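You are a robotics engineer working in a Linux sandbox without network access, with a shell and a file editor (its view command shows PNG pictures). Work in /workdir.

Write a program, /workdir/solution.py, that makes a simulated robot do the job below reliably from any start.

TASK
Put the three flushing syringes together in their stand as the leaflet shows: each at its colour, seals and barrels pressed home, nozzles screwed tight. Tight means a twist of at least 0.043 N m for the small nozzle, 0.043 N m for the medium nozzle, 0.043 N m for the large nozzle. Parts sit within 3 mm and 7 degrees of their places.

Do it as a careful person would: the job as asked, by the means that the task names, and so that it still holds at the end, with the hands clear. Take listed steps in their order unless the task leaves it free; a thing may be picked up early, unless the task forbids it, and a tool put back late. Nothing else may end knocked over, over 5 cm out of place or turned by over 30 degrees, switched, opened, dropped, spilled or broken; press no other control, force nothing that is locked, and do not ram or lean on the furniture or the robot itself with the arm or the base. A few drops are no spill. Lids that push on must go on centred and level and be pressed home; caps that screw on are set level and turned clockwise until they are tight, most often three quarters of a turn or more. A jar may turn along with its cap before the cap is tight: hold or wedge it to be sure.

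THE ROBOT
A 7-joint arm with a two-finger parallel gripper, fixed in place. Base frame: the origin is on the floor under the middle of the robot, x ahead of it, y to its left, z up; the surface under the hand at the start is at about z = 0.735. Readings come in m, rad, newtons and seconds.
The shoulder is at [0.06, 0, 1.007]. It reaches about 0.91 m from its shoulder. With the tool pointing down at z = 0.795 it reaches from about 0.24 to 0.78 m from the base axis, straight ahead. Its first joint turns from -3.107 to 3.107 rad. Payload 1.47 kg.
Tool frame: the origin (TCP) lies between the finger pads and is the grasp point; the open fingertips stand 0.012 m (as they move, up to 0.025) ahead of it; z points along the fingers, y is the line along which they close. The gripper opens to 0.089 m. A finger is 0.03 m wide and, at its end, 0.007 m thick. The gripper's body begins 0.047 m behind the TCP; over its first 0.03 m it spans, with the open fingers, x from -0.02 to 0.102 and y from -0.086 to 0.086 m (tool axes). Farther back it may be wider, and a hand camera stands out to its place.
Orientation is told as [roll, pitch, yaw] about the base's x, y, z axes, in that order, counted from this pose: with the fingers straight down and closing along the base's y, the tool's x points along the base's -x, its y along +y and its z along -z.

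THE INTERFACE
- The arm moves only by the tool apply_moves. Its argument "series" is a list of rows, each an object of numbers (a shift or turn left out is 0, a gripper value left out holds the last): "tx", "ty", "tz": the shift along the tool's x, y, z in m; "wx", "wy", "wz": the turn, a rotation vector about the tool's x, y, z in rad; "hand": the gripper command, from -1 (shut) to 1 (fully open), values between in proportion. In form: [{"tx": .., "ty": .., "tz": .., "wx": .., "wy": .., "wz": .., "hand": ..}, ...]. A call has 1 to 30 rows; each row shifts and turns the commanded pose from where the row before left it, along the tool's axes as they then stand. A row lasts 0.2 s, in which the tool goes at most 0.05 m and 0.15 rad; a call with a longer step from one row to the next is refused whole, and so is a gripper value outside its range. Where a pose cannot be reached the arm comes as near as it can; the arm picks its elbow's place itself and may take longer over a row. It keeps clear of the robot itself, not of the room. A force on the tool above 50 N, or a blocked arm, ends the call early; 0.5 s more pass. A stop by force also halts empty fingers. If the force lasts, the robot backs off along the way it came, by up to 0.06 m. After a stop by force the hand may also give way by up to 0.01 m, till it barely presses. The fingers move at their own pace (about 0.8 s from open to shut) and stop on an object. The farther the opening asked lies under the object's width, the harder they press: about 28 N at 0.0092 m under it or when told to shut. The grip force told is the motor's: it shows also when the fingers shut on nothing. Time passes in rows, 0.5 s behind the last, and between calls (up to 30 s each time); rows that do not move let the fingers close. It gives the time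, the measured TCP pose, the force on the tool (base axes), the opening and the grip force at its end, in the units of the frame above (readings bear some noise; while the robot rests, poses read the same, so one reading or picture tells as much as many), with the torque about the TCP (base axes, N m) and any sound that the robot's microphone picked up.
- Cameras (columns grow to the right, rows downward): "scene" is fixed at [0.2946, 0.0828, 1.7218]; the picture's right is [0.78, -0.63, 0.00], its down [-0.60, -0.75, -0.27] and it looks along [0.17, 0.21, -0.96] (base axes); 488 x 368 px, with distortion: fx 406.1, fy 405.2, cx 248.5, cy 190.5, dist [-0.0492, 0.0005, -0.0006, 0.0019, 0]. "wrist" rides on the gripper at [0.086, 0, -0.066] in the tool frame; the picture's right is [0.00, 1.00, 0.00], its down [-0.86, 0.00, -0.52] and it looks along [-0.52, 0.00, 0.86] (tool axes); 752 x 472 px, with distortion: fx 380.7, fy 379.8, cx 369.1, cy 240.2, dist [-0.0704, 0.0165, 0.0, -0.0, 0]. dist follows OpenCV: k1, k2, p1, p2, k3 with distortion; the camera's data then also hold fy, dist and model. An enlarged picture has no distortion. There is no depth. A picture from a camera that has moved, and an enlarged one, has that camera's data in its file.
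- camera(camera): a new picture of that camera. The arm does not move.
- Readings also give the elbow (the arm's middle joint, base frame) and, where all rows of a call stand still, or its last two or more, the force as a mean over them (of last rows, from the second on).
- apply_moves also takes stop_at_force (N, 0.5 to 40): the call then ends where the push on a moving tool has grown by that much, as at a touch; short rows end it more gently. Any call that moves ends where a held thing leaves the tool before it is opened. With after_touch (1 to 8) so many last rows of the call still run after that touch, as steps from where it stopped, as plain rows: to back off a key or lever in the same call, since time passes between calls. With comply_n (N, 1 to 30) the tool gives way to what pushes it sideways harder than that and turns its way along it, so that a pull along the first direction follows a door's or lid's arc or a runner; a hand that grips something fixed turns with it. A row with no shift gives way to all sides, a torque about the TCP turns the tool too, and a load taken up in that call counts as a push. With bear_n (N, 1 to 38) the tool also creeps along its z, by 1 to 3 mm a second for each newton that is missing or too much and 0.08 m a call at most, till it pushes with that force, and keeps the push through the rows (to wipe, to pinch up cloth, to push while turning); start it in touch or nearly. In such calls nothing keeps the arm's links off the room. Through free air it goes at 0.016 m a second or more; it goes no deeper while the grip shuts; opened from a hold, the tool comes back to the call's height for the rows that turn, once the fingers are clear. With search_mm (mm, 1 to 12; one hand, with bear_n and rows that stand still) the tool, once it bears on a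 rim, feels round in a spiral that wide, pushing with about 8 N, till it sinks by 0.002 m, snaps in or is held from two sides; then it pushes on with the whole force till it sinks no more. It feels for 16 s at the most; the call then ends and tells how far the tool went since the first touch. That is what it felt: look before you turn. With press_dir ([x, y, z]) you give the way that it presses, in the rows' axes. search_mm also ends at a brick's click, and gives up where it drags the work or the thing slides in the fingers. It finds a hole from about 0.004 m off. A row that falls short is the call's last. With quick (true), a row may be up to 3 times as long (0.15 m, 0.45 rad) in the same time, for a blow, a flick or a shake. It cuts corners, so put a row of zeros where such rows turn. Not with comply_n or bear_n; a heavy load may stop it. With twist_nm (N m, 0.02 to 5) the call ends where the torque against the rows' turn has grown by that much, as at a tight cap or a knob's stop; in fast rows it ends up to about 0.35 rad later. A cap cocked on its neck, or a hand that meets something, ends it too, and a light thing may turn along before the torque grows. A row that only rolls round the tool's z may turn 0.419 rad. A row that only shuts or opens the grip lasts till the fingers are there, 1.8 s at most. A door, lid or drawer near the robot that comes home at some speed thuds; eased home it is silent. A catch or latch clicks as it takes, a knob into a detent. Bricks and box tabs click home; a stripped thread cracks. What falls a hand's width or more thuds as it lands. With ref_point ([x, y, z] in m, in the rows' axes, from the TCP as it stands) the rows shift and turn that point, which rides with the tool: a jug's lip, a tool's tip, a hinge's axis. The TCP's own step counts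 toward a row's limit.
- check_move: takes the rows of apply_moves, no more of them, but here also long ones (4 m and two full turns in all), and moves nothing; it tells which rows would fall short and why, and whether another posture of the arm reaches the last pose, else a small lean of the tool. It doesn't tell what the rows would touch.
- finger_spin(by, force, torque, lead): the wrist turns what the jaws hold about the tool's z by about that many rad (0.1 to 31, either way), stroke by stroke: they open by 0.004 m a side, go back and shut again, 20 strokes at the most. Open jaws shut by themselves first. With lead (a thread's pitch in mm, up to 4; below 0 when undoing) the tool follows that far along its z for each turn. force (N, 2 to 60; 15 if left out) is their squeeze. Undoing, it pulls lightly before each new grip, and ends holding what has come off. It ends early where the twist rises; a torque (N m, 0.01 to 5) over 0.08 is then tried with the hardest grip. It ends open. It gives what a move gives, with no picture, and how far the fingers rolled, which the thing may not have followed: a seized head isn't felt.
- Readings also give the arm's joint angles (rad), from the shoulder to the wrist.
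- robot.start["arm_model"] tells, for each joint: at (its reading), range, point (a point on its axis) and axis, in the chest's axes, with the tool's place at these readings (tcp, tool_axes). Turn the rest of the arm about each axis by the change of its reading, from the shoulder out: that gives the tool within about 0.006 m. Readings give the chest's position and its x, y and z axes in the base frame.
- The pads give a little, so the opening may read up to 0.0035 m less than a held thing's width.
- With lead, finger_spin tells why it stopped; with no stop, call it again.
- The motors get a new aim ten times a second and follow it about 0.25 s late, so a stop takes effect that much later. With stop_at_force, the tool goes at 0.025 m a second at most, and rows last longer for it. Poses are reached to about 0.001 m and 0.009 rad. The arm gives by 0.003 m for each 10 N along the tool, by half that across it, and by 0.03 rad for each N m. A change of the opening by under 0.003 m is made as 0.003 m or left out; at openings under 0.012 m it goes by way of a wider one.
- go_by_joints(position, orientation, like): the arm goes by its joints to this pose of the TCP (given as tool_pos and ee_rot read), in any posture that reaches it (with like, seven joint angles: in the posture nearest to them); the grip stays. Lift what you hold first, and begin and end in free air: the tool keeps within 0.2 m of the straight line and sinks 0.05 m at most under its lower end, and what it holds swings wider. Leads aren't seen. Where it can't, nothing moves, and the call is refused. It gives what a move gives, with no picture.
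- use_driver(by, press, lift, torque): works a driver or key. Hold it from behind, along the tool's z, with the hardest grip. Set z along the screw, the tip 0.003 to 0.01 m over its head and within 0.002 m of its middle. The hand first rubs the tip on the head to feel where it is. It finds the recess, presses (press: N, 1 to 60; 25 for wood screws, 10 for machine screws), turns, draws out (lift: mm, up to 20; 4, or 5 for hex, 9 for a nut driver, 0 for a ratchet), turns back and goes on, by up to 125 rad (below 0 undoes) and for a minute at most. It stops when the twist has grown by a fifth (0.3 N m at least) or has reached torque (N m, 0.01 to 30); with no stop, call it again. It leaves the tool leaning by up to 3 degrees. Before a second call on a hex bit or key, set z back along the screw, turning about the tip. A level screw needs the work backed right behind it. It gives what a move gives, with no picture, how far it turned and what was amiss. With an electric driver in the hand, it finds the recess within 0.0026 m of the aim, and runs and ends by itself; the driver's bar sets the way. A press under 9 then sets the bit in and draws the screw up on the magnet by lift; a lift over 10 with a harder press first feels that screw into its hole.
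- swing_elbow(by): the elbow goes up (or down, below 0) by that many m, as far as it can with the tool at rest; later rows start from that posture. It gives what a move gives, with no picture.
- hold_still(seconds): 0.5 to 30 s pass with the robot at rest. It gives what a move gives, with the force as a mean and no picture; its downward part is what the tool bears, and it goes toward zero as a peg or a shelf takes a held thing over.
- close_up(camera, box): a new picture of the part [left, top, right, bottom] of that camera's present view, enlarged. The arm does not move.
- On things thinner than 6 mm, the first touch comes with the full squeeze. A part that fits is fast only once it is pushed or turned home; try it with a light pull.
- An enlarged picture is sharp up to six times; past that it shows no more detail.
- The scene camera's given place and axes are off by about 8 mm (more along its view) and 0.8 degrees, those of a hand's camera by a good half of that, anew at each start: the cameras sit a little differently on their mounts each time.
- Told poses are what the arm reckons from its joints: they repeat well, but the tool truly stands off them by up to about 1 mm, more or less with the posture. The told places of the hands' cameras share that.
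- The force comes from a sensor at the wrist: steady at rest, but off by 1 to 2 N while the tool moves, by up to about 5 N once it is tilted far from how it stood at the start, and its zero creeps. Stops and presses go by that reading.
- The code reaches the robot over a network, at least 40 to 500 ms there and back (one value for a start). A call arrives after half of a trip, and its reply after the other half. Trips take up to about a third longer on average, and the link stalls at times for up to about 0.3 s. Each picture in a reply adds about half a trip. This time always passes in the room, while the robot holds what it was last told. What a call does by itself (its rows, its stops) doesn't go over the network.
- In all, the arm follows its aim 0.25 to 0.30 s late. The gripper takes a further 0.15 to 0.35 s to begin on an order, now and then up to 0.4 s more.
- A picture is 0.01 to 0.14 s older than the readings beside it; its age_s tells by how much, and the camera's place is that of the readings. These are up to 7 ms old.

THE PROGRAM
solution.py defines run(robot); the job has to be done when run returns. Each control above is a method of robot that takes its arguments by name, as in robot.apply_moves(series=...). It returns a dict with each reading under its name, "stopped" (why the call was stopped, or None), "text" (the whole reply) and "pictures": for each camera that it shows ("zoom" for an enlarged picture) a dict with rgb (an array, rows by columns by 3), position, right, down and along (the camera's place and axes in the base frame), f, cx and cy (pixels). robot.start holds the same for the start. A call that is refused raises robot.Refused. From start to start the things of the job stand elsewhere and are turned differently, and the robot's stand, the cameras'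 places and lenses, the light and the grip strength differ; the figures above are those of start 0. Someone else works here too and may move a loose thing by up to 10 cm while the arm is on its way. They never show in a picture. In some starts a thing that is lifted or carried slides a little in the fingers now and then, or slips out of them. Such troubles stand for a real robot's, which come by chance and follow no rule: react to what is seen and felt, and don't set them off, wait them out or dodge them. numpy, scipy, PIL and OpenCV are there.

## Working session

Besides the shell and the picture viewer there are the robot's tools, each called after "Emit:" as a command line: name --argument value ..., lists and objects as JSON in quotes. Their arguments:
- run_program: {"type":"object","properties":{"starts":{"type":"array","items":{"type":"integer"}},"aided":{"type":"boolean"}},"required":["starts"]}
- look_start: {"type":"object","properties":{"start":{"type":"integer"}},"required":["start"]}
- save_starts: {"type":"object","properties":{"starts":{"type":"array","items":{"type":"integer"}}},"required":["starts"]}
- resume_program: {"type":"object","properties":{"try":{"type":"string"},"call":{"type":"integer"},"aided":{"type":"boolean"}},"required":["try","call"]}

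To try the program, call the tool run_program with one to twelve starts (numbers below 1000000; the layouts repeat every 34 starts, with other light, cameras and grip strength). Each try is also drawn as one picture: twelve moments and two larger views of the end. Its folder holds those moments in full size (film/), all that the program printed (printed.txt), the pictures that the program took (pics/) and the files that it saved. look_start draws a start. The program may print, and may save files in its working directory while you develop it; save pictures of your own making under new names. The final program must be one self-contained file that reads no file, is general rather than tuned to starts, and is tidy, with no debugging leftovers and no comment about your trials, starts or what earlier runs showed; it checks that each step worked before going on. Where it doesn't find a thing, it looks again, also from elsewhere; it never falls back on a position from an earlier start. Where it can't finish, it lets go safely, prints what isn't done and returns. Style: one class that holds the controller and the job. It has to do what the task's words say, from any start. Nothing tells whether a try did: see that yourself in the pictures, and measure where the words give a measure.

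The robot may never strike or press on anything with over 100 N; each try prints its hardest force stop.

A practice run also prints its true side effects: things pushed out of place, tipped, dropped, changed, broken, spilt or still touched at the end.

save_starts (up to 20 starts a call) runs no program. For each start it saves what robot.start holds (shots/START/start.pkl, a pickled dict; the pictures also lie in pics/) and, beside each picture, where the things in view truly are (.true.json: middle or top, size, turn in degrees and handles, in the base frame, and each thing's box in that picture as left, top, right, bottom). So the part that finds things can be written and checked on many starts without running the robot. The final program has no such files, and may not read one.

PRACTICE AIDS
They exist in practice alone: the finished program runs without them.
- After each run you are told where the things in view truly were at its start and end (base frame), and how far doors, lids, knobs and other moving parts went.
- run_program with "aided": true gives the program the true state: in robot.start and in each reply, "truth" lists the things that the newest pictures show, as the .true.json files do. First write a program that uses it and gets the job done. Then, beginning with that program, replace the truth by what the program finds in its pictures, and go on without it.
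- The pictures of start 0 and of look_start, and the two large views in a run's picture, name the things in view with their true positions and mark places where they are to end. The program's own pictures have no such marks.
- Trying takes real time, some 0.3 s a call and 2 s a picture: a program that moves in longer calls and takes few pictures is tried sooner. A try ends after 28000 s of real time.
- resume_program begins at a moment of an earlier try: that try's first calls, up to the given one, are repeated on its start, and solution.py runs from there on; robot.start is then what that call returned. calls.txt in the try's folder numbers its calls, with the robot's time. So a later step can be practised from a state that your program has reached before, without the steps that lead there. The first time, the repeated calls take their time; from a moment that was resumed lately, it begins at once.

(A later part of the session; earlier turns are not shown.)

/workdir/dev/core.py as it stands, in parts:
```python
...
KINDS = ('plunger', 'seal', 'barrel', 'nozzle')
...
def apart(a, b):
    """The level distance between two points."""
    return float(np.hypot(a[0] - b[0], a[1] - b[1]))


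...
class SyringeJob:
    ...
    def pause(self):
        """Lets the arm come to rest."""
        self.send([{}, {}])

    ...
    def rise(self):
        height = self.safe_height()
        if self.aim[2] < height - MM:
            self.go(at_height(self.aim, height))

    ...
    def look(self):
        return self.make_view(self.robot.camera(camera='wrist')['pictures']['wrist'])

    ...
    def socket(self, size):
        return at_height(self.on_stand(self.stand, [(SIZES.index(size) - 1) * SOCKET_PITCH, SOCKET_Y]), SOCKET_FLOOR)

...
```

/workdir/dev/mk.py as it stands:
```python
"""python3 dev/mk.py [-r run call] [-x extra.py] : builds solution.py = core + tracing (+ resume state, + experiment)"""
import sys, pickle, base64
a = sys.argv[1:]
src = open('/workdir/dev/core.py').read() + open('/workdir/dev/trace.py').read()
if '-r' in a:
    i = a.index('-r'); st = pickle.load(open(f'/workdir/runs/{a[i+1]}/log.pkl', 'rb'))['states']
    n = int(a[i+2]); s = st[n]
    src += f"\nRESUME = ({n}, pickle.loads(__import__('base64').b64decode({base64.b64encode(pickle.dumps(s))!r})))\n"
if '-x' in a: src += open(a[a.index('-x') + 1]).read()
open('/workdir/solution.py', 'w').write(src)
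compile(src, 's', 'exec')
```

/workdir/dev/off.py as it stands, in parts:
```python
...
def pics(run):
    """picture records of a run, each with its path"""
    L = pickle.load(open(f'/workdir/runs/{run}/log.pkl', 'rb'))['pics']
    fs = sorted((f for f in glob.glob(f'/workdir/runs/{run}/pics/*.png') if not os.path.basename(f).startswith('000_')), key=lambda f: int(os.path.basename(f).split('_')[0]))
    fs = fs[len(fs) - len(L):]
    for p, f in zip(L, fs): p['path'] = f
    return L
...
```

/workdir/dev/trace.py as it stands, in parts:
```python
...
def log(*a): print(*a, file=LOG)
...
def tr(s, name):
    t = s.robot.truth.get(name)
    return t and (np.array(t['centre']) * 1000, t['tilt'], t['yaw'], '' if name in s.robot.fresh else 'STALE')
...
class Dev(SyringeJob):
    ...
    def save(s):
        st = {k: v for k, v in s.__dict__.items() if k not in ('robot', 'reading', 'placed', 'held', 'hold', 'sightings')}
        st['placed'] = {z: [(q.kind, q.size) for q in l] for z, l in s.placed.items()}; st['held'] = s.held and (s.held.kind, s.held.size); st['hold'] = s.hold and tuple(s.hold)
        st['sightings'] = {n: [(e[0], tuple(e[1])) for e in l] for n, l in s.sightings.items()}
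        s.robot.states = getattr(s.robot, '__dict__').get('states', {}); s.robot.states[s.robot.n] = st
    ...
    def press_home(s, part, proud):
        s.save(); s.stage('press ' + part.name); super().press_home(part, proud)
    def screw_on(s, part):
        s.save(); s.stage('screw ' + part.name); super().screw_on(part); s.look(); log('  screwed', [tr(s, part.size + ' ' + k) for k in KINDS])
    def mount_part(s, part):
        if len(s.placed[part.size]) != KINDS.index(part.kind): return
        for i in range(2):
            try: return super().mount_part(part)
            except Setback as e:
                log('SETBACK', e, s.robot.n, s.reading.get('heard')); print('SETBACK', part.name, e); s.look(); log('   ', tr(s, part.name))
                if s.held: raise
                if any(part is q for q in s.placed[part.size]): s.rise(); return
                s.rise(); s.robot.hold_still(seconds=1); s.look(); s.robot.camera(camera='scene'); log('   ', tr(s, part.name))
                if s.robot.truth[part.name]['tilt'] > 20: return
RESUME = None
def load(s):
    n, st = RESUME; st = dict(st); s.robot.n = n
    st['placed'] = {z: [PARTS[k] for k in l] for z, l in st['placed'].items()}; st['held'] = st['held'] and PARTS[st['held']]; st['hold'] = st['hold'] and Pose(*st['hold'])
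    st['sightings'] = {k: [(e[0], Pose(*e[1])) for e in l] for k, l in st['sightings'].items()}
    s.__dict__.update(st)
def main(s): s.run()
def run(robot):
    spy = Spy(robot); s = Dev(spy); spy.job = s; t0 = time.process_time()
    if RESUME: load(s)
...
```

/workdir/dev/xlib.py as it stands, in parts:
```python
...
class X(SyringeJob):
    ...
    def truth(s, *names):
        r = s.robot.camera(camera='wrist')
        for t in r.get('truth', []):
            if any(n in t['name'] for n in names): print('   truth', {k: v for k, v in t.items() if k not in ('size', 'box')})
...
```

```bash
cd /workdir && cat > dev/summ.sh <<'EOF'
#!/bin/bash
# short summary of runs: summ.sh prefix
for d in /workdir/runs/$1*; do echo "--- $(basename $d)"; python3 - "$d/trace.txt" <<'PY'
import sys, re
L = open(sys.argv[1]).read().replace('array', '').split('\n'); tag = ''
dz = []; q3 = []; seated = []
for l in L:
    if l.startswith('=='):
        tag = l.split('[')[0]; m = re.findall(r'-?\d+\.\d*', l.split('[')[-1]); q3 += [float(m[2])] if len(m) == 7 else []
    m = re.search(r'dz (\S+)', l); dz += [m.group(1)] if m else []
    m = re.search(r'seated (\S+)', l); seated += ['%.1f' % float(m.group(1))] if m else []
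    m = re.search(r'truth-belief \(\(\[(.*?)\]\), (\d+)', l)
    if m:
        v = [float(x) for x in m.group(1).split(',')]
        if max(abs(v[0]), abs(v[1])) > 2.2 or abs(v[2]) > 1.6 or int(m.group(2)) > 2: print(tag, l[:150])
    if re.search('SETBACK|Error|Setback|END|thud|crack', l): print(tag, l[:200])
print('dz', ' '.join(dz), '| seated', ' '.join(seated), '| q3', min(q3), max(q3))
PY
done
EOF
chmod +x dev/summ.sh; dev/summ.sh 022
```

```text
--- 022_start5
== #614 t617 seat large nozzle    in hand [ 0.87 -0.   27.61] tilt 1.7 q 0.77 gap 0.0191 truth-belief (([ 0.3 , -0.84,  1.65]), 0, '')
== #630 t632 screw large nozzle  END t 693.2 cpu 19.97637194
dz 0.3 0.6 0.6 0.3 0.3 0.2 0.3 0.4 0.8 -0.1 0.1 1.2 | seated -0.0 0.6 0.2 0.1 -0.0 0.3 5.3 0.0 0.6 -0.5 -0.2 1.4 | q3 -1.13 0.56
--- 022_start6
== #75 t88 seat medium plunger  SETBACK the medium plunger slipped out of the fingers 78 None
== #75 t88 seat medium plunger      raise Setback(f'the {name} slipped out of the fingers')
== #75 t88 seat medium plunger  <run_path>.Setback: the medium plunger slipped out of the fingers
== #75 t88 seat medium plunger      raise Setback(f'the arm was stopped: {self.reading["stopped"]}')
== #75 t88 seat medium plunger  <run_path>.Setback: the arm was stopped: stopped in row 1: the held thing left the tool; the commanded pose is now the measured one
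== #75 t88 seat medium plunger  END t 95.4 cpu 6.933780834
dz 0.2 0.8 | seated 0.1 | q3 -0.07 0.38
--- 022_start7
== #694 t737 screw large nozzle  END t 803.9 cpu 20.785474124
dz 0.4 0.2 0.5 0.2 0.5 0.4 0.8 0.4 0.5 0.2 0.1 0.2 | seated 0.3 0.1 0.4 -0.3 0.5 0.3 6.7 0.3 -0.9 -0.2 -0.2 0.3 | q3 -0.96 1.46
--- 022_start8
== #624 t663 screw large nozzle  END t 723.0 cpu 19.707841619
dz 0.5 0.6 0.8 0.4 1.4 1.1 1.3 1.0 1.0 0.5 1.0 0.8 | seated 0.1 0.0 0.9 0.2 1.2 1.2 4.7 0.8 0.6 0.3 0.7 0.9 | q3 0.03 0.84
```

```bash
cd /workdir && sed -n '/locate medium plunger/,$p' runs/022_start6/trace.txt | sed 's/array//g' | cut -c1-260 | grep -v '^    [ ~a-z]\|^  File'; tail -14 runs/022_start6/calls.txt; ls runs/022_start6/pics | tail -12; grep -E '^==' runs/022_start7/trace.txt | cut -c1-100 | awk 'NR%2==0'
```

```text
== #58 t72 locate medium plunger [ 0.48  0.47  0.09  1.57 -0.05  1.1  -2.61]
  located [252.19 523.52 795.24] dz 0.8 (([251., 524., 795.]), 0, -49.0, '') hold [  0.    0.  103.3] [-0.  0. -1.] rel yaw -0.50
  hold [  0.43  -0.   102.94] [-0.  0. -1.] gap 0.0197
  in hand [ -0.58  -0.   105.66] tilt -1.7 q 0.56 gap 0.0197 truth-belief (([1.11, 1.14, 0.63]), 0, '')
== #75 t88 seat medium plunger [ 0.89  0.43  0.38  1.83 -0.2   0.92 -2.5 ]
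SETBACK the medium plunger slipped out of the fingers 78 None
    (([542., 397., 799.]), 1, -84.0, '')
Traceback (most recent call last):
<run_path>.Setback: the medium plunger slipped out of the fingers

During handling of the above exception, another exception occurred:

Traceback (most recent call last):
<run_path>.Setback: the arm was stopped: stopped in row 1: the held thing left the tool; the commanded pose is now the measured one

END t 95.4 cpu 6.933780834
67 81.8 s close_up
68 82.9 s apply_moves
69 85.4 s apply_moves
70 85.5 s camera
71 87.1 s apply_moves
72 87.3 s camera
73 88.2 s apply_moves
74 88.3 s camera
75 88.5 s close_up
76 90.1 s apply_moves
77 92.5 s apply_moves
78 94.2 s apply_moves
79 94.3 s camera
80 95.4 s apply_moves
080_zoom.json
080_zoom.png
083_wrist.json
083_wrist.png
086_wrist.json
086_wrist.png
088_wrist.json
088_wrist.png
089_zoom.json
089_zoom.png
094_wrist.json
094_wrist.png
== #16 t25 survey [ 0.51 -0.09  0.11  2.3   0.02  0.93 -2.59]
== #40 t53 seat small plunger [ 0.79  0.36  0.52  2.   -0.23  0.84 -2.48]
== #75 t89 seat medium plunger [ 0.65  0.17  0.73  2.23 -0.16  0.79 -2.52]
== #117 t133 seat large plunger [ 0.62  0.59  0.71  1.67 -0.43  1.05 -2.37]
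== #155 t171 seat small seal [ 0.4   0.67  0.75  1.89 -0.61  0.83 -2.24]
== #182 t198 locate medium seal [-0.27  0.09  0.75  2.11 -0.07  0.96 -2.59]
== #216 t230 press medium seal [-0.77  0.32  1.46  2.25 -0.41  0.89 -2.33]
== #247 t263 seat large seal [ 0.85  0.18  0.35  2.45 -0.12  0.52 -2.55]
== #331 t334 locate small barrel [ 0.61 -0.07  0.22  2.25  0.02  0.97 -2.65]
== #366 t374 press small barrel [ 0.21  0.16  0.26  2.19 -0.06  0.79 -2.59]
== #397 t407 seat medium barrel [ 0.13  1.1   0.19  0.71 -0.2   1.3  -2.57]
== #432 t447 locate large barrel [ 0.23 -0.04  0.41  2.21  0.02  0.96 -2.66]
== #472 t492 press large barrel [ 0.19  0.    0.65  2.32 -0.01  0.82 -2.63]
== #501 t521 seat small nozzle [-0.11  0.77  0.44  1.55 -0.39  0.9  -2.41]
== #561 t596 locate medium nozzle [ 0.17  0.04  0.3   2.07 -0.02  1.03  0.41]
== #598 t631 screw medium nozzle [-0.11  0.01  0.76  2.24 -0.01  0.9  -2.63]
== #672 t716 seat large nozzle [-0.    1.05  0.53  1.09 -0.5   1.13 -2.42]
```

View /workdir/runs/022_start6/film.png

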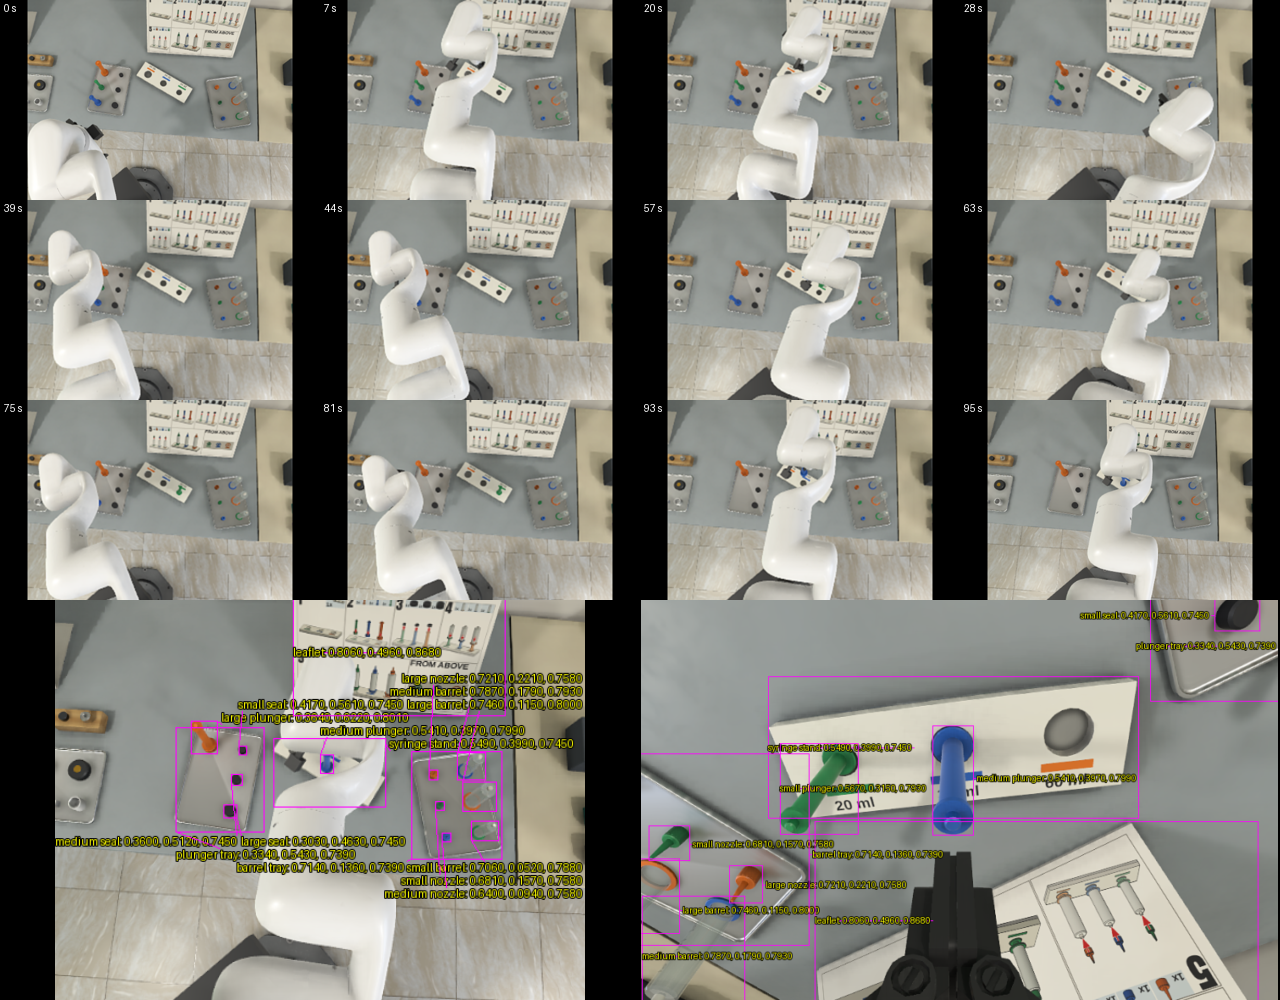

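```bash
cd /workdir && python3 - <<'EOF'
t=open('dev/trace.py').read()
i=t.index("    def mount_part(s, part):"); k=t.index("RESUME = None")
t=t[:i]+'''    def mount_part(s, part):
        if len(s.placed[part.size]) != KINDS.index(part.kind): return
        for i in range(3):
            try: return super().mount_part(part)
            except Setback as e:
                log('SETBACK', e, s.robot.n, s.reading['text'].replace(chr(10), ' ')[:140], s.reading.get('heard'), s.reading['stopped']); print('SETBACK', part.name, e); s.look(); log('SETBACK   ', tr(s, part.name))
                if s.held:
                    if 'left the tool' not in str(e): raise
                    s.held = None
                if any(part is q for q in s.placed[part.size]): s.rise(); return
                s.pause(); s.pause(); s.rise(); s.robot.hold_still(seconds=1); s.look(); s.robot.camera(camera='scene'); log('SETBACK   ', tr(s, part.name)); s.save()
                t = s.robot.truth[part.name]
                if t['tilt'] > 20: return
                if apart(t['centre'], s.socket(part.size)) < 0.004:
                    s.placed[part.size].append(part)
                    if part.kind == 'nozzle': s.screw_on(part)
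                    elif part.kind != 'plunger': s.press_home(part, 0.004 * (part.kind == 'barrel'))
                    return
'''+t[k:]
open('dev/trace.py','w').write(t)
EOF
python3 dev/mk.py
```

```text
(no output)
```

Emit:
run_program --starts '[6,9,10,11,12,13,14,15]' --aided true

```text
start 6: the program ran to its end; ended at 167 s after 155 calls; force stops 0; side effects: syr plunger is still touched; picture: runs/023_start6/film.png
truly, at the start (base frame, m): syringe stand middle [0.549, 0.399, 0.745], turned 108.0 degrees; small plunger middle [0.308, 0.573, 0.789], turned -49.0 degrees; medium plunger middle [0.251, 0.524, 0.795], turned -49.0 degrees; large plunger middle [0.364, 0.622, 0.801], turned -49.0 degrees; small seal middle [0.417, 0.561, 0.745], turned -49.0 degrees; small barrel middle [0.706, 0.052, 0.788], turned -33.0 degrees; small nozzle middle [0.681, 0.157, 0.758], turned -33.0 degrees; medium seal middle [0.36, 0.512, 0.745], turned -49.0 degrees; medium barrel middle [0.787, 0.179, 0.793], turned -33.0 degrees; medium nozzle middle [0.64, 0.094, 0.758], turned -33.0 degrees; large seal middle [0.303, 0.463, 0.745], turned -49.0 degrees; large barrel middle [0.746, 0.115, 0.8], turned -33.0 degrees; large nozzle middle [0.721, 0.221, 0.758], turned -33.0 degrees; plunger tray middle [0.334, 0.543, 0.739], turned -49.0 degrees
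truly, at the end (base frame, m): syringe stand middle [0.549, 0.399, 0.745], turned 108.0 degrees; small plunger middle [0.568, 0.315, 0.793], turned -83.0 degrees; medium plunger middle [0.541, 0.396, 0.82], turned -90.0 degrees; large plunger middle [0.364, 0.622, 0.801], turned -49.0 degrees; small seal middle [0.417, 0.561, 0.745], turned -49.0 degrees; small barrel middle [0.706, 0.052, 0.788], turned -33.0 degrees; small nozzle middle [0.681, 0.157, 0.758], turned -33.0 degrees; medium seal middle [0.36, 0.512, 0.745], turned -49.0 degrees; medium barrel middle [0.787, 0.179, 0.793], turned -33.0 degrees; medium nozzle middle [0.64, 0.094, 0.758], turned -33.0 degrees; large seal middle [0.303, 0.463, 0.745], turned -49.0 degrees; large barrel middle [0.746, 0.115, 0.8], turned -33.0 degrees; large nozzle middle [0.721, 0.221, 0.758], turned -33.0 degrees; leaflet middle [0.806, 0.496, 0.868], turned -44.0 degrees; plunger tray middle [0.334, 0.543, 0.739], turned -49.0 degrees; barrel tray middle [0.714, 0.136, 0.739], turned -33.0 degrees
SETBACK medium plunger the medium plunger does not go into its place
(part); log('  seated', r * 1000, tr(s, part.name)); return r
                                                ~~~~~~~~~~~~^^^^^^
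  File "solution.py", line 936, in seat
    raise Setback(f'the {part.name} does not go into its place')
<run_path>.Setback: the medium plunger does not go into its place

start 9: the program ran to its end; ended at 719 s after 687 calls; force stops 0; side effects: none; picture: runs/023_start9/film.png
truly, at the start (base frame, m): syringe stand middle [0.517, 0.295, 0.745], turned -80.0 degrees; small plunger middle [0.23, 0.509, 0.789], turned -49.0 degrees; medium plunger middle [0.174, 0.459, 0.795], turned -49.0 degrees; large plunger middle [0.287, 0.558, 0.801], turned -49.0 degrees; small seal middle [0.34, 0.497, 0.745], turned -49.0 degrees; small barrel middle [0.602, -0.009, 0.788], turned -69.0 degrees; small nozzle middle [0.644, 0.091, 0.758], turned -69.0 degrees; medium seal middle [0.283, 0.448, 0.745], turned -49.0 degrees; medium barrel middle [0.742, 0.044, 0.793], turned -69.0 degrees; medium nozzle middle [0.574, 0.064, 0.758], turned -69.0 degrees; large seal middle [0.226, 0.399, 0.745], turned -49.0 degrees; large barrel middle [0.672, 0.018, 0.8], turned -69.0 degrees; large nozzle middle [0.714, 0.117, 0.758], turned -69.0 degrees; barrel tray middle [0.658, 0.053, 0.739], turned -69.0 degrees; leaflet middle [0.729, 0.439, 0.868], turned -52.0 degrees
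truly, at the end (base frame, m): syringe stand middle [0.517, 0.295, 0.745], turned -80.0 degrees; small plunger middle [0.509, 0.379, 0.793], turned -85.0 degrees; medium plunger middle [0.524, 0.296, 0.799], turned -101.0 degrees; large plunger middle [0.538, 0.212, 0.805], turned -98.0 degrees; small seal middle [0.509, 0.379, 0.844], turned -74.0 degrees; small barrel middle [0.509, 0.379, 0.815], turned -32.0 degrees; small nozzle middle [0.509, 0.379, 0.874], turned -25.0 degrees; medium seal middle [0.524, 0.296, 0.855], turned -89.0 degrees; medium barrel middle [0.524, 0.296, 0.82], turned -49.0 degrees; medium nozzle middle [0.524, 0.296, 0.885], turned -52.0 degrees; large seal middle [0.538, 0.212, 0.868], turned -99.0 degrees; large barrel middle [0.538, 0.212, 0.827], turned -51.0 degrees; large nozzle middle [0.538, 0.212, 0.898], turned -61.0 degrees; barrel tray middle [0.658, 0.053, 0.739], turned -69.0 degrees

start 10: the program ran to its end; ended at 953 s after 782 calls; force stops 0; side effects: none; picture: runs/023_start10/film.png
truly, at the start (base frame, m): syringe stand middle [0.549, 0.348, 0.745], turned 163.0 degrees; small plunger middle [0.349, 0.57, 0.789], turned -41.0 degrees; medium plunger middle [0.3, 0.513, 0.795], turned -41.0 degrees; large plunger middle [0.398, 0.627, 0.801], turned -41.0 degrees; small seal middle [0.459, 0.574, 0.745], turned -41.0 degrees; small barrel middle [0.679, 0.066, 0.788], turned -41.0 degrees; small nozzle middle [0.669, 0.174, 0.758], turned -41.0 degrees; medium seal middle [0.41, 0.518, 0.745], turned -41.0 degrees; medium barrel middle [0.778, 0.179, 0.793], turned -41.0 degrees; medium nozzle middle [0.62, 0.117, 0.758], turned -41.0 degrees; large seal middle [0.361, 0.461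, 0.745], turned -41.0 degrees; large barrel middle [0.728, 0.123, 0.8], turned -41.0 degrees; large nozzle middle [0.719, 0.23, 0.758], turned -41.0 degrees; barrel tray middle [0.7, 0.148, 0.739], turned -41.0 degrees
truly, at the end (base frame, m): syringe stand middle [0.549, 0.348, 0.745], turned 163.0 degrees; small plunger middle [0.628, 0.316, 0.793], turned -75.0 degrees; medium plunger middle [0.546, 0.341, 0.799], turned -72.0 degrees; small seal middle [0.628, 0.316, 0.844], turned -67.0 degrees; small barrel middle [0.628, 0.316, 0.815], turned -19.0 degrees; small nozzle middle [0.628, 0.316, 0.873], turned -29.0 degrees; medium seal middle [0.546, 0.341, 0.855], turned -62.0 degrees; medium barrel middle [0.546, 0.341, 0.82], turned -22.0 degrees; medium nozzle middle [0.546, 0.341, 0.885], turned -17.0 degrees; large seal middle [0.465, 0.365, 0.868], turned -57.0 degrees; large barrel middle [0.465, 0.365, 0.827], turned -10.0 degrees; large nozzle middle [0.465, 0.365, 0.898], turned -80.0 degrees; plunger tray middle [0.38, 0.544, 0.739], turned -41.0 degrees

start 11: the program ran to its end; ended at 677 s after 683 calls; force stops 0; side effects: none; picture: runs/023_start11/film.png
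truly, at the start (base frame, m): syringe stand middle [0.345, 0.34, 0.745], turned 108.0 degrees; small plunger middle [0.169, 0.614, 0.789], turned -28.0 degrees; medium plunger middle [0.133, 0.548, 0.795], turned -28.0 degrees; large plunger middle [0.205, 0.68, 0.801], turned -28.0 degrees; small seal middle [0.275, 0.642, 0.745], turned -28.0 degrees; small barrel middle [0.573, 0.141, 0.788], turned -41.0 degrees; small nozzle middle [0.563, 0.248, 0.758], turned -41.0 degrees; medium seal middle [0.239, 0.576, 0.745], turned -28.0 degrees; medium barrel middle [0.671, 0.254, 0.793], turned -41.0 degrees; medium nozzle middle [0.514, 0.191, 0.758], turned -41.0 degrees; large seal middle [0.204, 0.51, 0.745], turned -28.0 degrees; large barrel middle [0.622, 0.197, 0.8], turned -41.0 degrees; large nozzle middle [0.612, 0.305, 0.758], turned -41.0 degrees; leaflet middle [0.577, 0.624, 0.868], turned -36.0 degrees; barrel tray middle [0.593, 0.222, 0.739], turned -41.0 degrees; plunger tray middle [0.204, 0.595, 0.739], turned -28.0 degrees
truly, at the end (base frame, m): syringe stand middle [0.345, 0.34, 0.745], turned 108.0 degrees; small plunger middle [0.364, 0.257, 0.793], turned -73.0 degrees; medium plunger middle [0.337, 0.337, 0.799], turned -61.0 degrees; large plunger middle [0.312, 0.418, 0.805], turned -48.0 degrees; small seal middle [0.364, 0.257, 0.844], turned -65.0 degrees; small barrel middle [0.364, 0.257, 0.815], turned -25.0 degrees; small nozzle middle [0.364, 0.257, 0.873], turned -32.0 degrees; medium seal middle [0.337, 0.337, 0.855], turned -52.0 degrees; medium barrel middle [0.337, 0.337, 0.82], turned -14.0 degrees; medium nozzle middle [0.337, 0.337, 0.885], turned -14.0 degrees; large seal middle [0.312, 0.418, 0.868], turned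 -41.0 degrees; large barrel middle [0.312, 0.418, 0.827], turned 0.0 degrees; large nozzle middle [0.312, 0.418, 0.898], turned -10.0 degrees; plunger tray middle [0.204, 0.595, 0.739], turned -28.0 degrees

start 12: the program ran to its end; ended at 712 s after 684 calls; force stops 0; side effects: syr nozzle is still touched; picture: runs/023_start12/film.png
truly, at the start (base frame, m): syringe stand middle [0.502, 0.292, 0.745], turned 164.0 degrees; small plunger middle [0.282, 0.562, 0.789], turned -22.0 degrees; medium plunger middle [0.254, 0.493, 0.795], turned -22.0 degrees; large plunger middle [0.311, 0.631, 0.801], turned -22.0 degrees; small seal middle [0.385, 0.601, 0.745], turned -22.0 degrees; small barrel middle [0.696, 0.064, 0.788], turned -45.0 degrees; small nozzle middle [0.694, 0.172, 0.758], turned -45.0 degrees; medium seal middle [0.356, 0.532, 0.745], turned -22.0 degrees; medium barrel middle [0.802, 0.17, 0.793], turned -45.0 degrees; medium nozzle middle [0.641, 0.119, 0.758], turned -45.0 degrees; large seal middle [0.328, 0.462, 0.745], turned -22.0 degrees; large barrel middle [0.749, 0.117, 0.8], turned -45.0 degrees; large nozzle middle [0.746, 0.225, 0.758], turned -45.0 degrees
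truly, at the end (base frame, m): syringe stand middle [0.502, 0.292, 0.745], turned 164.0 degrees; small plunger middle [0.58, 0.262, 0.793], turned -72.0 degrees; medium plunger middle [0.499, 0.285, 0.799], turned -62.0 degrees; large plunger middle [0.419, 0.308, 0.805], turned -48.0 degrees; small seal middle [0.58, 0.262, 0.844], turned -67.0 degrees; small barrel middle [0.58, 0.261, 0.815], turned -34.0 degrees; small nozzle middle [0.581, 0.262, 0.874], turned -27.0 degrees; medium seal middle [0.499, 0.285, 0.855], turned -55.0 degrees; medium barrel middle [0.499, 0.285, 0.82], turned -26.0 degrees; medium nozzle middle [0.499, 0.285, 0.885], turned -22.0 degrees; large seal middle [0.419, 0.308, 0.868], turned -43.0 degrees; large barrel middle [0.419, 0.308, 0.827], turned -14.0 degrees; large nozzle middle [0.414, 0.309, 0.92], turned -21.0 degrees; plunger tray middle [0.319, 0.547, 0.739], turned -22.0 degrees; barrel tray middle [0.722, 0.144, 0.739], turned -45.0 degrees; leaflet middle [0.801, 0.439, 0.868], turned -43.0 degrees
SETBACK large nozzle the large nozzle does not go into its place
at(part); log('  seated', r * 1000, tr(s, part.name)); return r
                                                ~~~~~~~~~~~~^^^^^^
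  File "solution.py", line 936, in seat
    raise Setback(f'the {part.name} does not go into its place')
<run_path>.Setback: the large nozzle does not go into its place

start 13: the program ran to its end; ended at 813 s after 673 calls; force stops 0; side effects: none; picture: runs/023_start13/film.png
truly, at the start (base frame, m): syringe stand middle [0.413, 0.287, 0.745], turned 34.0 degrees; small plunger middle [0.241, 0.463, 0.789], turned -44.0 degrees; medium plunger middle [0.189, 0.409, 0.795], turned -44.0 degrees; large plunger middle [0.293, 0.517, 0.801], turned -44.0 degrees; small seal middle [0.35, 0.461, 0.745], turned -44.0 degrees; small barrel middle [0.544, 0.091, 0.788], turned -55.0 degrees; small nozzle middle [0.56, 0.198, 0.758], turned -55.0 degrees; medium seal middle [0.298, 0.408, 0.745], turned -44.0 degrees; medium barrel middle [0.667, 0.177, 0.793], turned -55.0 degrees; medium nozzle middle [0.499, 0.155, 0.758], turned -55.0 degrees; large seal middle [0.246, 0.354, 0.745], turned -44.0 degrees; large barrel middle [0.605, 0.134, 0.8], turned -55.0 degrees; large nozzle middle [0.622, 0.241, 0.758], turned -55.0 degrees; plunger tray middle [0.27, 0.435, 0.739], turned -44.0 degrees
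truly, at the end (base frame, m): syringe stand middle [0.413, 0.287, 0.745], turned 34.0 degrees; small plunger middle [0.337, 0.246, 0.793], turned -74.0 degrees; medium plunger middle [0.408, 0.294, 0.799], turned -79.0 degrees; large plunger middle [0.478, 0.341, 0.805], turned -71.0 degrees; small seal middle [0.337, 0.246, 0.844], turned -64.0 degrees; small barrel middle [0.337, 0.246, 0.815], turned -27.0 degrees; small nozzle middle [0.337, 0.246, 0.874], turned -51.0 degrees; medium seal middle [0.408, 0.294, 0.855], turned -70.0 degrees; medium barrel middle [0.408, 0.294, 0.82], turned -36.0 degrees; medium nozzle middle [0.408, 0.294, 0.885], turned -38.0 degrees; large seal middle [0.478, 0.341, 0.868], turned -68.0 degrees; large barrel middle [0.478, 0.341, 0.827], turned -30.0 degrees; large nozzle middle [0.478, 0.341, 0.898], turned -39.0 degrees; plunger tray middle [0.27, 0.435, 0.739], turned -44.0 degrees; barrel tray middle [0.583, 0.165, 0.739], turned -55.0 degrees

start 14: the program ran to its end; ended at 825 s after 668 calls; force stops 0; side effects: none; picture: runs/023_start14/film.png
truly, at the start (base frame, m): syringe stand middle [0.455, 0.344, 0.745], turned 111.0 degrees; small plunger middle [0.185, 0.495, 0.789], turned -50.0 degrees; medium plunger middle [0.127, 0.446, 0.795], turned -50.0 degrees; large plunger middle [0.242, 0.543, 0.801], turned -50.0 degrees; small seal middle [0.293, 0.482, 0.745], turned -50.0 degrees; small barrel middle [0.609, 0.05, 0.788], turned -69.0 degrees; small nozzle middle [0.651, 0.149, 0.758], turned -69.0 degrees; medium seal middle [0.236, 0.434, 0.745], turned -50.0 degrees; medium barrel middle [0.749, 0.104, 0.793], turned -69.0 degrees; medium nozzle middle [0.581,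 0.122, 0.758], turned -69.0 degrees; large seal middle [0.179, 0.385, 0.745], turned -50.0 degrees; large barrel middle [0.679, 0.077, 0.8], turned -69.0 degrees; large nozzle middle [0.721, 0.176, 0.758], turned -69.0 degrees; plunger tray middle [0.21, 0.464, 0.739], turned -50.0 degrees; leaflet middle [0.644, 0.569, 0.868], turned -39.0 degrees
truly, at the end (base frame, m): syringe stand middle [0.455, 0.344, 0.745], turned 111.0 degrees; medium plunger middle [0.446, 0.341, 0.799], turned -105.0 degrees; large plunger middle [0.417, 0.421, 0.805], turned -69.0 degrees; small barrel middle [0.476, 0.261, 0.815], turned -63.0 degrees; small nozzle middle [0.476, 0.261, 0.874], turned -56.0 degrees; medium seal middle [0.446, 0.341, 0.855], turned -92.0 degrees; medium barrel middle [0.446, 0.341, 0.82], turned -52.0 degrees; medium nozzle middle [0.446, 0.341, 0.885], turned -56.0 degrees; large seal middle [0.417, 0.421, 0.868], turned -71.0 degrees; large barrel middle [0.417, 0.421, 0.827], turned -33.0 degrees; large nozzle middle [0.417, 0.421, 0.898], turned -34.0 degrees; plunger tray middle [0.21, 0.464, 0.739], turned -50.0 degrees

start 15: the program ran to its end; ended at 887 s after 664 calls; force stops 0; side effects: none; picture: runs/023_start15/film.png
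truly, at the start (base frame, m): syringe stand middle [0.443, 0.289, 0.745], turned -120.0 degrees; small plunger middle [0.262, 0.496, 0.789], turned -42.0 degrees; medium plunger middle [0.212, 0.441, 0.795], turned -42.0 degrees; large plunger middle [0.312, 0.552, 0.801], turned -42.0 degrees; small seal middle [0.372, 0.498, 0.745], turned -42.0 degrees; small barrel middle [0.661, -0.04, 0.788], turned -28.0 degrees; small nozzle middle [0.628, 0.062, 0.758], turned -28.0 degrees; medium seal middle [0.322, 0.443, 0.745], turned -42.0 degrees; medium barrel middle [0.732, 0.092, 0.793], turned -28.0 degrees; medium nozzle middle [0.593, -0.004, 0.758], turned -28.0 degrees; large seal middle [0.271, 0.387, 0.745], turned -42.0 degrees; large barrel middle [0.697, 0.026, 0.8], turned -28.0 degrees; large nozzle middle [0.663, 0.129, 0.758], turned -28.0 degrees; plunger tray middle [0.292, 0.47, 0.739], turned -42.0 degrees; leaflet middle [0.662, 0.491, 0.868], turned -48.0 degrees
truly, at the end (base frame, m): syringe stand middle [0.443, 0.289, 0.745], turned -120.0 degrees; small plunger middle [0.492, 0.359, 0.793], turned -76.0 degrees; medium plunger middle [0.449, 0.285, 0.799], turned -82.0 degrees; large plunger middle [0.406, 0.212, 0.805], turned -73.0 degrees; small barrel middle [0.492, 0.359, 0.815], turned 9.0 degrees; medium seal middle [0.449, 0.285, 0.855], turned -69.0 degrees; medium barrel middle [0.449, 0.285, 0.82], turned -3.0 degrees; medium nozzle middle [0.449, 0.285, 0.885], turned 7.0 degrees; large seal middle [0.406, 0.212, 0.868], turned -71.0 degrees; large barrel middle [0.406, 0.212, 0.827], turned 3.0 degrees; large nozzle middle [0.406, 0.212, 0.898], turned -5.0 degrees; plunger tray middle [0.292, 0.47, 0.739], turned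 -42.0 degrees; barrel tray middle [0.663, 0.044, 0.739], turned -28.0 degrees
```

```bash
cd /workdir && dev/summ.sh 023 | cut -c1-260
```

```text
--- 023_start10
== #81 t108 seat medium plunger    in hand [  0.49   0.   104.63] tilt -1.1 q 0.39 gap 0.0193 truth-belief (([ 2.44,  0.3 , -1.15]), 1, '')
== #356 t423 locate medium barrel    in hand [12.43  0.   95.45] tilt -9.2 q 0.46 gap 0.0277 truth-belief (([2.4 , 0.77, 0.25]), 0, '')
== #413 t491 locate large barrel    in hand [ -1.66   0.   113.47] tilt 1.2 q 0.39 gap 0.0333 truth-belief (([ 2.59,  1.06, -0.05]), 0, '')
== #687 t826 locate large nozzle    in hand [-0.36 -0.   28.96] tilt -0.1 q 0.20 gap 0.0188 truth-belief (([0.02, 1.87, 1.72]), 0, '')
== #722 t873 screw large nozzle  END t 952.6 cpu 22.244052632000002
dz 0.4 -0.5 1.1 -0.2 0.3 0.3 0.9 0.4 0.5 -0.1 0.4 1.1 | seated 0.3 -0.8 1.1 -0.7 0.2 0.3 6.7 -0.1 -0.2 -0.4 0.1 1.1 | q3 -0.7 0.67
--- 023_start11
== #373 t344 seat medium barrel    in hand [ 0.29 -0.   95.86] tilt -0.4 q 0.36 gap 0.0279 truth-belief (([ 0.81, -0.3 ,  1.61]), 0, '')
== #446 t422 locate small nozzle    in hand [-0.55 -0.   29.61] tilt 0.6 q 0.77 gap 0.0161 truth-belief (([ 0.39, -2.26,  0.34]), 0, '')
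== #615 t602 seat large nozzle    in hand [-0.8   0.   29.03] tilt -0.4 q 0.67 gap 0.0192 truth-belief (([ 0.9 , -0.38,  1.64]), 0, '')
== #628 t615 screw large nozzle  END t 677.2 cpu 20.117179647
dz 0.9 1.7 0.8 1.3 0.8 1.0 1.2 1.9 0.8 1.0 1.0 1.6 | seated 0.9 1.6 0.7 1.3 0.8 -0.7 6.5 1.2 0.3 0.8 0.9 1.6 | q3 -0.1 1.28
--- 023_start12
== #605 t649 seat large nozzle  SETBACK the large nozzle does not go into its place 683 clock: 711.8 tool_pos: [0.4135, 0.3078, 0.93] ee_rot: [0.004, -0.058, 0.211] ft_force: [-0.3, 0.1, 0.3] ft_torque: [0.0, -0.05, 0.02] finger Non
== #605 t649 seat large nozzle  SETBACK    (([414., 309., 920.]), 0, -21.0, '')
== #605 t649 seat large nozzle      raise Setback(f'the {part.name} does not go into its place')
== #605 t649 seat large nozzle  <run_path>.Setback: the large nozzle does not go into its place
== #605 t649 seat large nozzle  END t 711.8 cpu 18.869496362
dz -0.3 -0.2 0.1 -0.2 0.1 0.2 0.4 -0.1 0.7 -0.1 0.1 0.1 | seated -0.6 -0.2 -0.1 -0.4 0.1 0.6 5.4 -0.5 -0.1 -0.5 0.3 | q3 -0.66 1.03
--- 023_start13
== #22 t33 locate small plunger    in hand [-0.02 -0.   92.55] tilt -0.1 q 0.42 gap 0.0147 truth-belief (([-2.45,  0.56, -0.22]), 0, '')
== #74 t92 seat medium plunger    in hand [ -0.02  -0.   102.74] tilt 0.3 q 0.53 gap 0.0196 truth-belief (([-2.61,  0.85, -0.13]), 0, '')
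== #159 t187 seat small seal    in hand [-0.71 -0.   27.7 ] tilt 0.6 q 0.62 gap 0.0177 truth-belief (([-2.52,  0.93,  0.44]), 0, '')
== #190 t220 locate medium seal    in hand [-1.63  0.   28.95] tilt 1.4 q 0.67 gap 0.0216 truth-belief (([-2.65,  0.2 , -0.29]), 0, '')
== #208 t239 seat medium seal    in hand [-1.32 -0.   29.32] tilt 1.1 q 0.68 gap 0.0216 truth-belief (([-2.75,  1.11,  1.  ]), 0, '')
== #236 t270 locate large seal    in hand [-1.42 -0.   29.08] tilt 1.5 q 0.57 gap 0.0265 truth-belief (([-2.23,  0.44,  0.14]), 0, '')
== #279 t317 locate small barrel    in hand [ 0.08  0.   83.81] tilt -0.6 q 0.70 gap 0.0237 truth-belief (([-1.44,  2.24,  0.66]), 0, '')
== #441 t517 seat small nozzle    in hand [-0.77  0.   29.27] tilt 0.2 q 0.29 gap 0.0161 truth-belief (([-2.22,  0.43,  0.54]), 0, '')
== #603 t723 seat large nozzle    in hand [ 0.05 -0.   28.85] tilt 0.2 q 0.26 gap 0.0191 truth-belief (([-2.46,  0.88,  0.7 ]), 0, '')
== #626 t746 screw large nozzle  END t 813.3 cpu 20.147756984
dz 0.0 0.6 0.4 0.5 0.0 0.2 0.7 0.1 0.3 0.9 0.3 0.5 | seated -0.3 0.7 0.1 -0.0 0.7 -0.0 6.4 -0.1 0.0 0.4 0.3 0.4 | q3 -0.11 1.06
--- 023_start14
== #156 t186 seat small seal    in hand [-1.07 -0.   28.  ] tilt 1.0 q 0.83 gap 0.0171 truth-belief (([-1.38, -0.51, -1.8 ]), 0, '')
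== #616 t753 screw large nozzle  END t 825.0 cpu 18.77917321
dz 0.7 0.2 0.9 0.3 0.2 0.1 1.6 1.3 0.8 -0.1 0.2 0.2 | seated 0.5 -0.2 0.6 -1.7 0.1 -0.0 6.4 1.3 0.2 -0.4 0.0 0.1 | q3 -0.16 1.15
--- 023_start15
== #22 t37 locate small plunger    in hand [-0.25  0.   92.1 ] tilt 0.5 q 0.22 gap 0.0148 truth-belief (([-0.52, -2.64,  0.04]), 1, '')
== #71 t98 seat medium plunger    in hand [  0.88   0.   102.4 ] tilt 0.7 q 0.44 gap 0.0193 truth-belief (([-1.06, -2.36, -0.71]), 0, '')
== #216 t279 locate large seal    in hand [-1.82  0.   28.06] tilt 2.9 q 0.67 gap 0.0259 truth-belief (([-0.18, -1.6 , -1.64]), 0, '')
== #494 t652 locate medium nozzle    in hand [ 1.43 -0.   26.17] tilt 2.2 q 0.73 gap 0.0173 truth-belief (([-2.31, -0.78, -1.14]), 0, '')
== #618 t816 screw large nozzle  END t 887.1 cpu 18.939529287
dz -0.2 -0.3 -0.2 -0.6 -0.5 -0.3 1.1 0.0 -0.4 -0.7 -0.9 -0.2 | seated -0.4 -0.6 -0.2 -0.4 1.7 0.0 7.1 0.1 -0.5 -0.7 -0.9 0.3 | q3 -0.42 0.97
--- 023_start6
== #82 t93 seat medium plunger    in hand [ -1.06   0.   105.97] tilt 1.2 q 0.45 gap 0.0192 truth-belief (([-0.15,  1.17,  3.36]), 1, '')
== #82 t93 seat medium plunger    in hand [  0.38   0.   108.92] tilt -1.7 q 0.79 gap 0.0192 truth-belief (([1.77, 1.34, 3.4 ]), 1, '')
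== #82 t93 seat medium plunger    in hand [  0.27   0.   108.61] tilt -1.6 q 0.79 gap 0.0192 truth-belief (([2.17, 0.93, 3.15]), 1, '')
== #82 t93 seat medium plunger    in hand [ -0.3    0.   108.51] tilt -1.3 q 0.79 gap 0.0192 truth-belief (([1.68, 0.29, 3.34]), 0, '')
== #82 t93 seat medium plunger    in hand [ -0.43  -0.   108.52] tilt -1.2 q 0.75 gap 0.0192 truth-belief (([0.98, 1.1 , 2.55]), 0, '')
== #82 t93 seat medium plunger  SETBACK the medium plunger does not go into its place 154 clock: 167.0 tool_pos: [0.541, 0.3958, 0.8702] ee_rot: [0.0, 0.002, 0.19] ft_force: [0.7, 0.0, -0.9] ft_torque: [-0.01, 0.11, 0.0] finger_ga N
== #82 t93 seat medium plunger  SETBACK    (([541., 396., 820.]), 0, -90.0, '')
== #82 t93 seat medium plunger      raise Setback(f'the {part.name} does not go into its place')
== #82 t93 seat medium plunger  <run_path>.Setback: the medium plunger does not go into its place
== #82 t93 seat medium plunger  END t 167.0 cpu 7.069497042
dz 0.2 0.4 | seated -0.3 | q3 -0.07 0.36
--- 023_start9
== #100 t106 locate large plunger    in hand [ -0.78  -0.   116.82] tilt -0.7 q 0.28 gap 0.0244 truth-belief (([-0.38, -0.14, -1.72]), 0, '')
== #640 t659 screw large nozzle  END t 718.5 cpu 19.517766222
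dz -0.5 -0.5 -0.5 -0.1 -0.3 -0.2 0.3 0.3 -0.0 -0.1 -0.5 -0.6 | seated -0.3 -0.3 -0.6 -0.3 -0.1 -0.1 5.7 -0.3 -0.3 -0.5 -0.7 -0.8 | q3 -1.07 0.96
```

```bash
cd /workdir && sed -n '/locate medium plunger/,$p' runs/023_start6/trace.txt | sed 's/array//g' | cut -c1-200 | grep -v '^    [ ~a-z]\|^  File' | head -14; sed -n '/locate large nozzle/,$p' runs/023_start12/trace.txt | sed 's/array//g' | cut -c1-200 | grep -v '^    [ ~a-z]\|^  File'; grep -A14 'screw large nozzle' runs/023_start10/trace.txt | head -3;  grep -E 'seated|screwed' runs/023_start10/trace.txt | tail -2; python3 - <<'EOF'
import sys; sys.path.insert(0,'/workdir/dev')
import off
for r in ('023_start12','023_start6'):
    for p in off.pics(r)[-14:]: print(p['n'], p['tag'], p['cam'], p['path'][-22:])
EOF
```

```text
== #64 t76 locate medium plunger [ 0.5   0.47  0.07  1.57 -0.03  1.1  -2.62]
  located [252.32 523.35 794.82] dz 0.4 (([251., 524., 795.]), 0, -49.0, '') hold [  0.    0.  103.3] [-0.  0. -1.] rel yaw -0.50
  hold [  0.27  -0.   104.  ] [-0.  0. -1.] gap 0.0197
  in hand [ -0.63   0.   105.37] tilt -1.1 q 0.87 gap 0.0197 truth-belief (([1.13, 1.02, 0.27]), 0, '')
== #82 t93 seat medium plunger [ 0.9   0.43  0.36  1.83 -0.19  0.91 -2.51]
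  in hand [ -1.06   0.   105.97] tilt 1.2 q 0.45 gap 0.0192 truth-belief (([-0.15,  1.17,  3.36]), 1, '')
  target (([543.3 , 396.32, 743.  ]), ([0., 0., 0.])) (([543., 397., 827.]), 1, -90.0, '')
  in hand [  0.38   0.   108.92] tilt -1.7 q 0.79 gap 0.0192 truth-belief (([1.77, 1.34, 3.4 ]), 1, '')
  target (([542.65, 395.62, 743.  ]), ([0., 0., 0.])) (([541., 397., 827.]), 1, -90.0, '')
  in hand [  0.27   0.   108.61] tilt -1.6 q 0.79 gap 0.0192 truth-belief (([2.17, 0.93, 3.15]), 1, '')
  target (([542.75, 395.76, 743.  ]), ([0., 0., 0.])) (([540., 396., 827.]), 1, -90.0, '')
  in hand [ -0.3    0.   108.51] tilt -1.3 q 0.79 gap 0.0192 truth-belief (([1.68, 0.29, 3.34]), 0, '')
  target (([542.56, 395.79, 743.  ]), ([0., 0., 0.])) (([541., 396., 827.]), 0, -90.0, '')
  in hand [ -0.43  -0.   108.52] tilt -1.2 q 0.75 gap 0.0192 truth-belief (([0.98, 1.1 , 2.55]), 0, '')
== #587 t631 locate large nozzle [ 0.47  0.19  0.11  1.85 -0.02  1.11  0.36]
  located [746.79 226.58 757.92] dz 0.1 (([746., 225., 758.]), 0, -45.0, '') hold [ 0.64  0.   29.27] [-0.05  0.   -1.  ] rel yaw -0.50
  hold [ 0.61 -0.   29.26] [-0.05  0.   -1.  ] gap 0.0187
  in hand [ 0.83 -0.   28.99] tilt -2.5 q 0.30 gap 0.0187 truth-belief (([ 0.32, -0.92, -0.42]), 0, '')
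== #605 t649 seat large nozzle [ 0.17  1.16  0.36  0.82 -0.39  1.17 -2.49]
  in hand [ 0.63 -0.   29.34] tilt -2.7 q 0.25 gap 0.0187 truth-belief (([ 0.42, -1.4 ,  0.42]), 0, '')
  target (([415.97, 309.81, 743.  ]), ([0., 0., 0.])) (([419., 308., 805.]), 0, -48.0, '')
  in hand [ 0.57  0.   29.23] tilt -2.5 q 0.33 gap 0.0187 truth-belief (([ 1.26, -1.4 , -0.21]), 0, '')
  target (([416.05, 309.91, 743.  ]), ([0., 0., 0.])) (([419., 308., 805.]), 0, -48.0, '')
  in hand [ 0.55 -0.   29.32] tilt -2.5 q 0.30 gap 0.0187 truth-belief (([ 0.72, -0.78, -0.02]), 0, '')
  target (([416.12, 309.63, 743.  ]), ([0., 0., 0.])) (([419., 308., 805.]), 0, -48.0, '')
  in hand [ 0.55  0.   29.33] tilt -2.5 q 0.32 gap 0.0187 truth-belief (([ 0.83, -0.57, -0.04]), 0, '')
  target (([416.01, 309.78, 743.  ]), ([0., 0., 0.])) (([419., 308., 805.]), 0, -48.0, '')
  in hand [ 0.51 -0.   29.36] tilt -2.5 q 0.32 gap 0.0187 truth-belief (([ 0.53, -1.54, -0.54]), 0, '')
  target (([415.85, 309.84, 743.  ]), ([0., 0., 0.])) (([419., 308., 805.]), 0, -48.0, '')
SETBACK the large nozzle does not go into its place 683 clock: 711.8 tool_pos: [0.4135, 0.3078, 0.93] ee_rot: [0.004, -0.058, 0.211] ft_force: [-0.3, 0.1, 0.3] ft_torque: [0.0, -0.05, 0.02] finger Non
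SETBACK    (([414., 309., 920.]), 0, -21.0, '')
Traceback (most recent call last):
<run_path>.Setback: the large nozzle does not go into its place

END t 711.8 cpu 18.869496362
== #722 t873 screw large nozzle [ 0.28  0.34  0.51  1.81 -0.19  1.03 -2.51]
      #731 t882  1 [467.5 366.1 911.2] [-0.002, 0.002, 0.23] F [-1.0, -0.8, 3.4] Tz 0.0 gap 0.0188  
      #732 t887 {'twist_nm': 0.065} 20 [467.1 366.5 909.1] [-0.003, -0.002, 1.716] F [-1.4, -0.6, 3.9] Tz 0.01 gap 0.0188  
  seated 1.136786208836199 (array([466., 366., 903.]), 0, -80.0, '')
  screwed [(array([465., 365., 805.]), 0, -64.0, ''), (array([465., 365., 868.]), 0, -57.0, ''), (array([465., 365., 827.]), 0, -10.0, ''), (array([465., 365., 898.]), 0, -80.0, '')]
647 seat large nozzle wrist t12/pics/697_wrist.png
649 seat large nozzle wrist t12/pics/699_wrist.png
655 seat large nozzle wrist t12/pics/705_wrist.png
656 seat large nozzle zoom rt12/pics/706_zoom.png
659 seat large nozzle wrist t12/pics/710_wrist.png
662 seat large nozzle wrist t12/pics/713_wrist.png
665 seat large nozzle wrist t12/pics/716_wrist.png
668 seat large nozzle wrist t12/pics/719_wrist.png
670 seat large nozzle wrist t12/pics/721_wrist.png
676 seat large nozzle wrist t12/pics/727_wrist.png
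677 seat large nozzle zoom rt12/pics/728_zoom.png
680 seat large nozzle wrist t12/pics/731_wrist.png
682 seat large nozzle wrist t12/pics/733_wrist.png
684 seat large nozzle wrist t12/pics/735_wrist.png
117 seat medium plunger wrist rt6/pics/137_wrist.png
123 seat medium plunger wrist rt6/pics/144_wrist.png
124 seat medium plunger zoom art6/pics/145_zoom.png
127 seat medium plunger wrist rt6/pics/148_wrist.png
129 seat medium plunger wrist rt6/pics/151_wrist.png
135 seat medium plunger wrist rt6/pics/157_wrist.png
136 seat medium plunger zoom art6/pics/159_zoom.png
139 seat medium plunger wrist rt6/pics/162_wrist.png
141 seat medium plunger wrist rt6/pics/164_wrist.png
147 seat medium plunger wrist rt6/pics/171_wrist.png
148 seat medium plunger zoom art6/pics/172_zoom.png
151 seat medium plunger wrist rt6/pics/175_wrist.png
153 seat medium plunger wrist rt6/pics/178_wrist.png
155 seat medium plunger wrist rt6/pics/180_wrist.png
```

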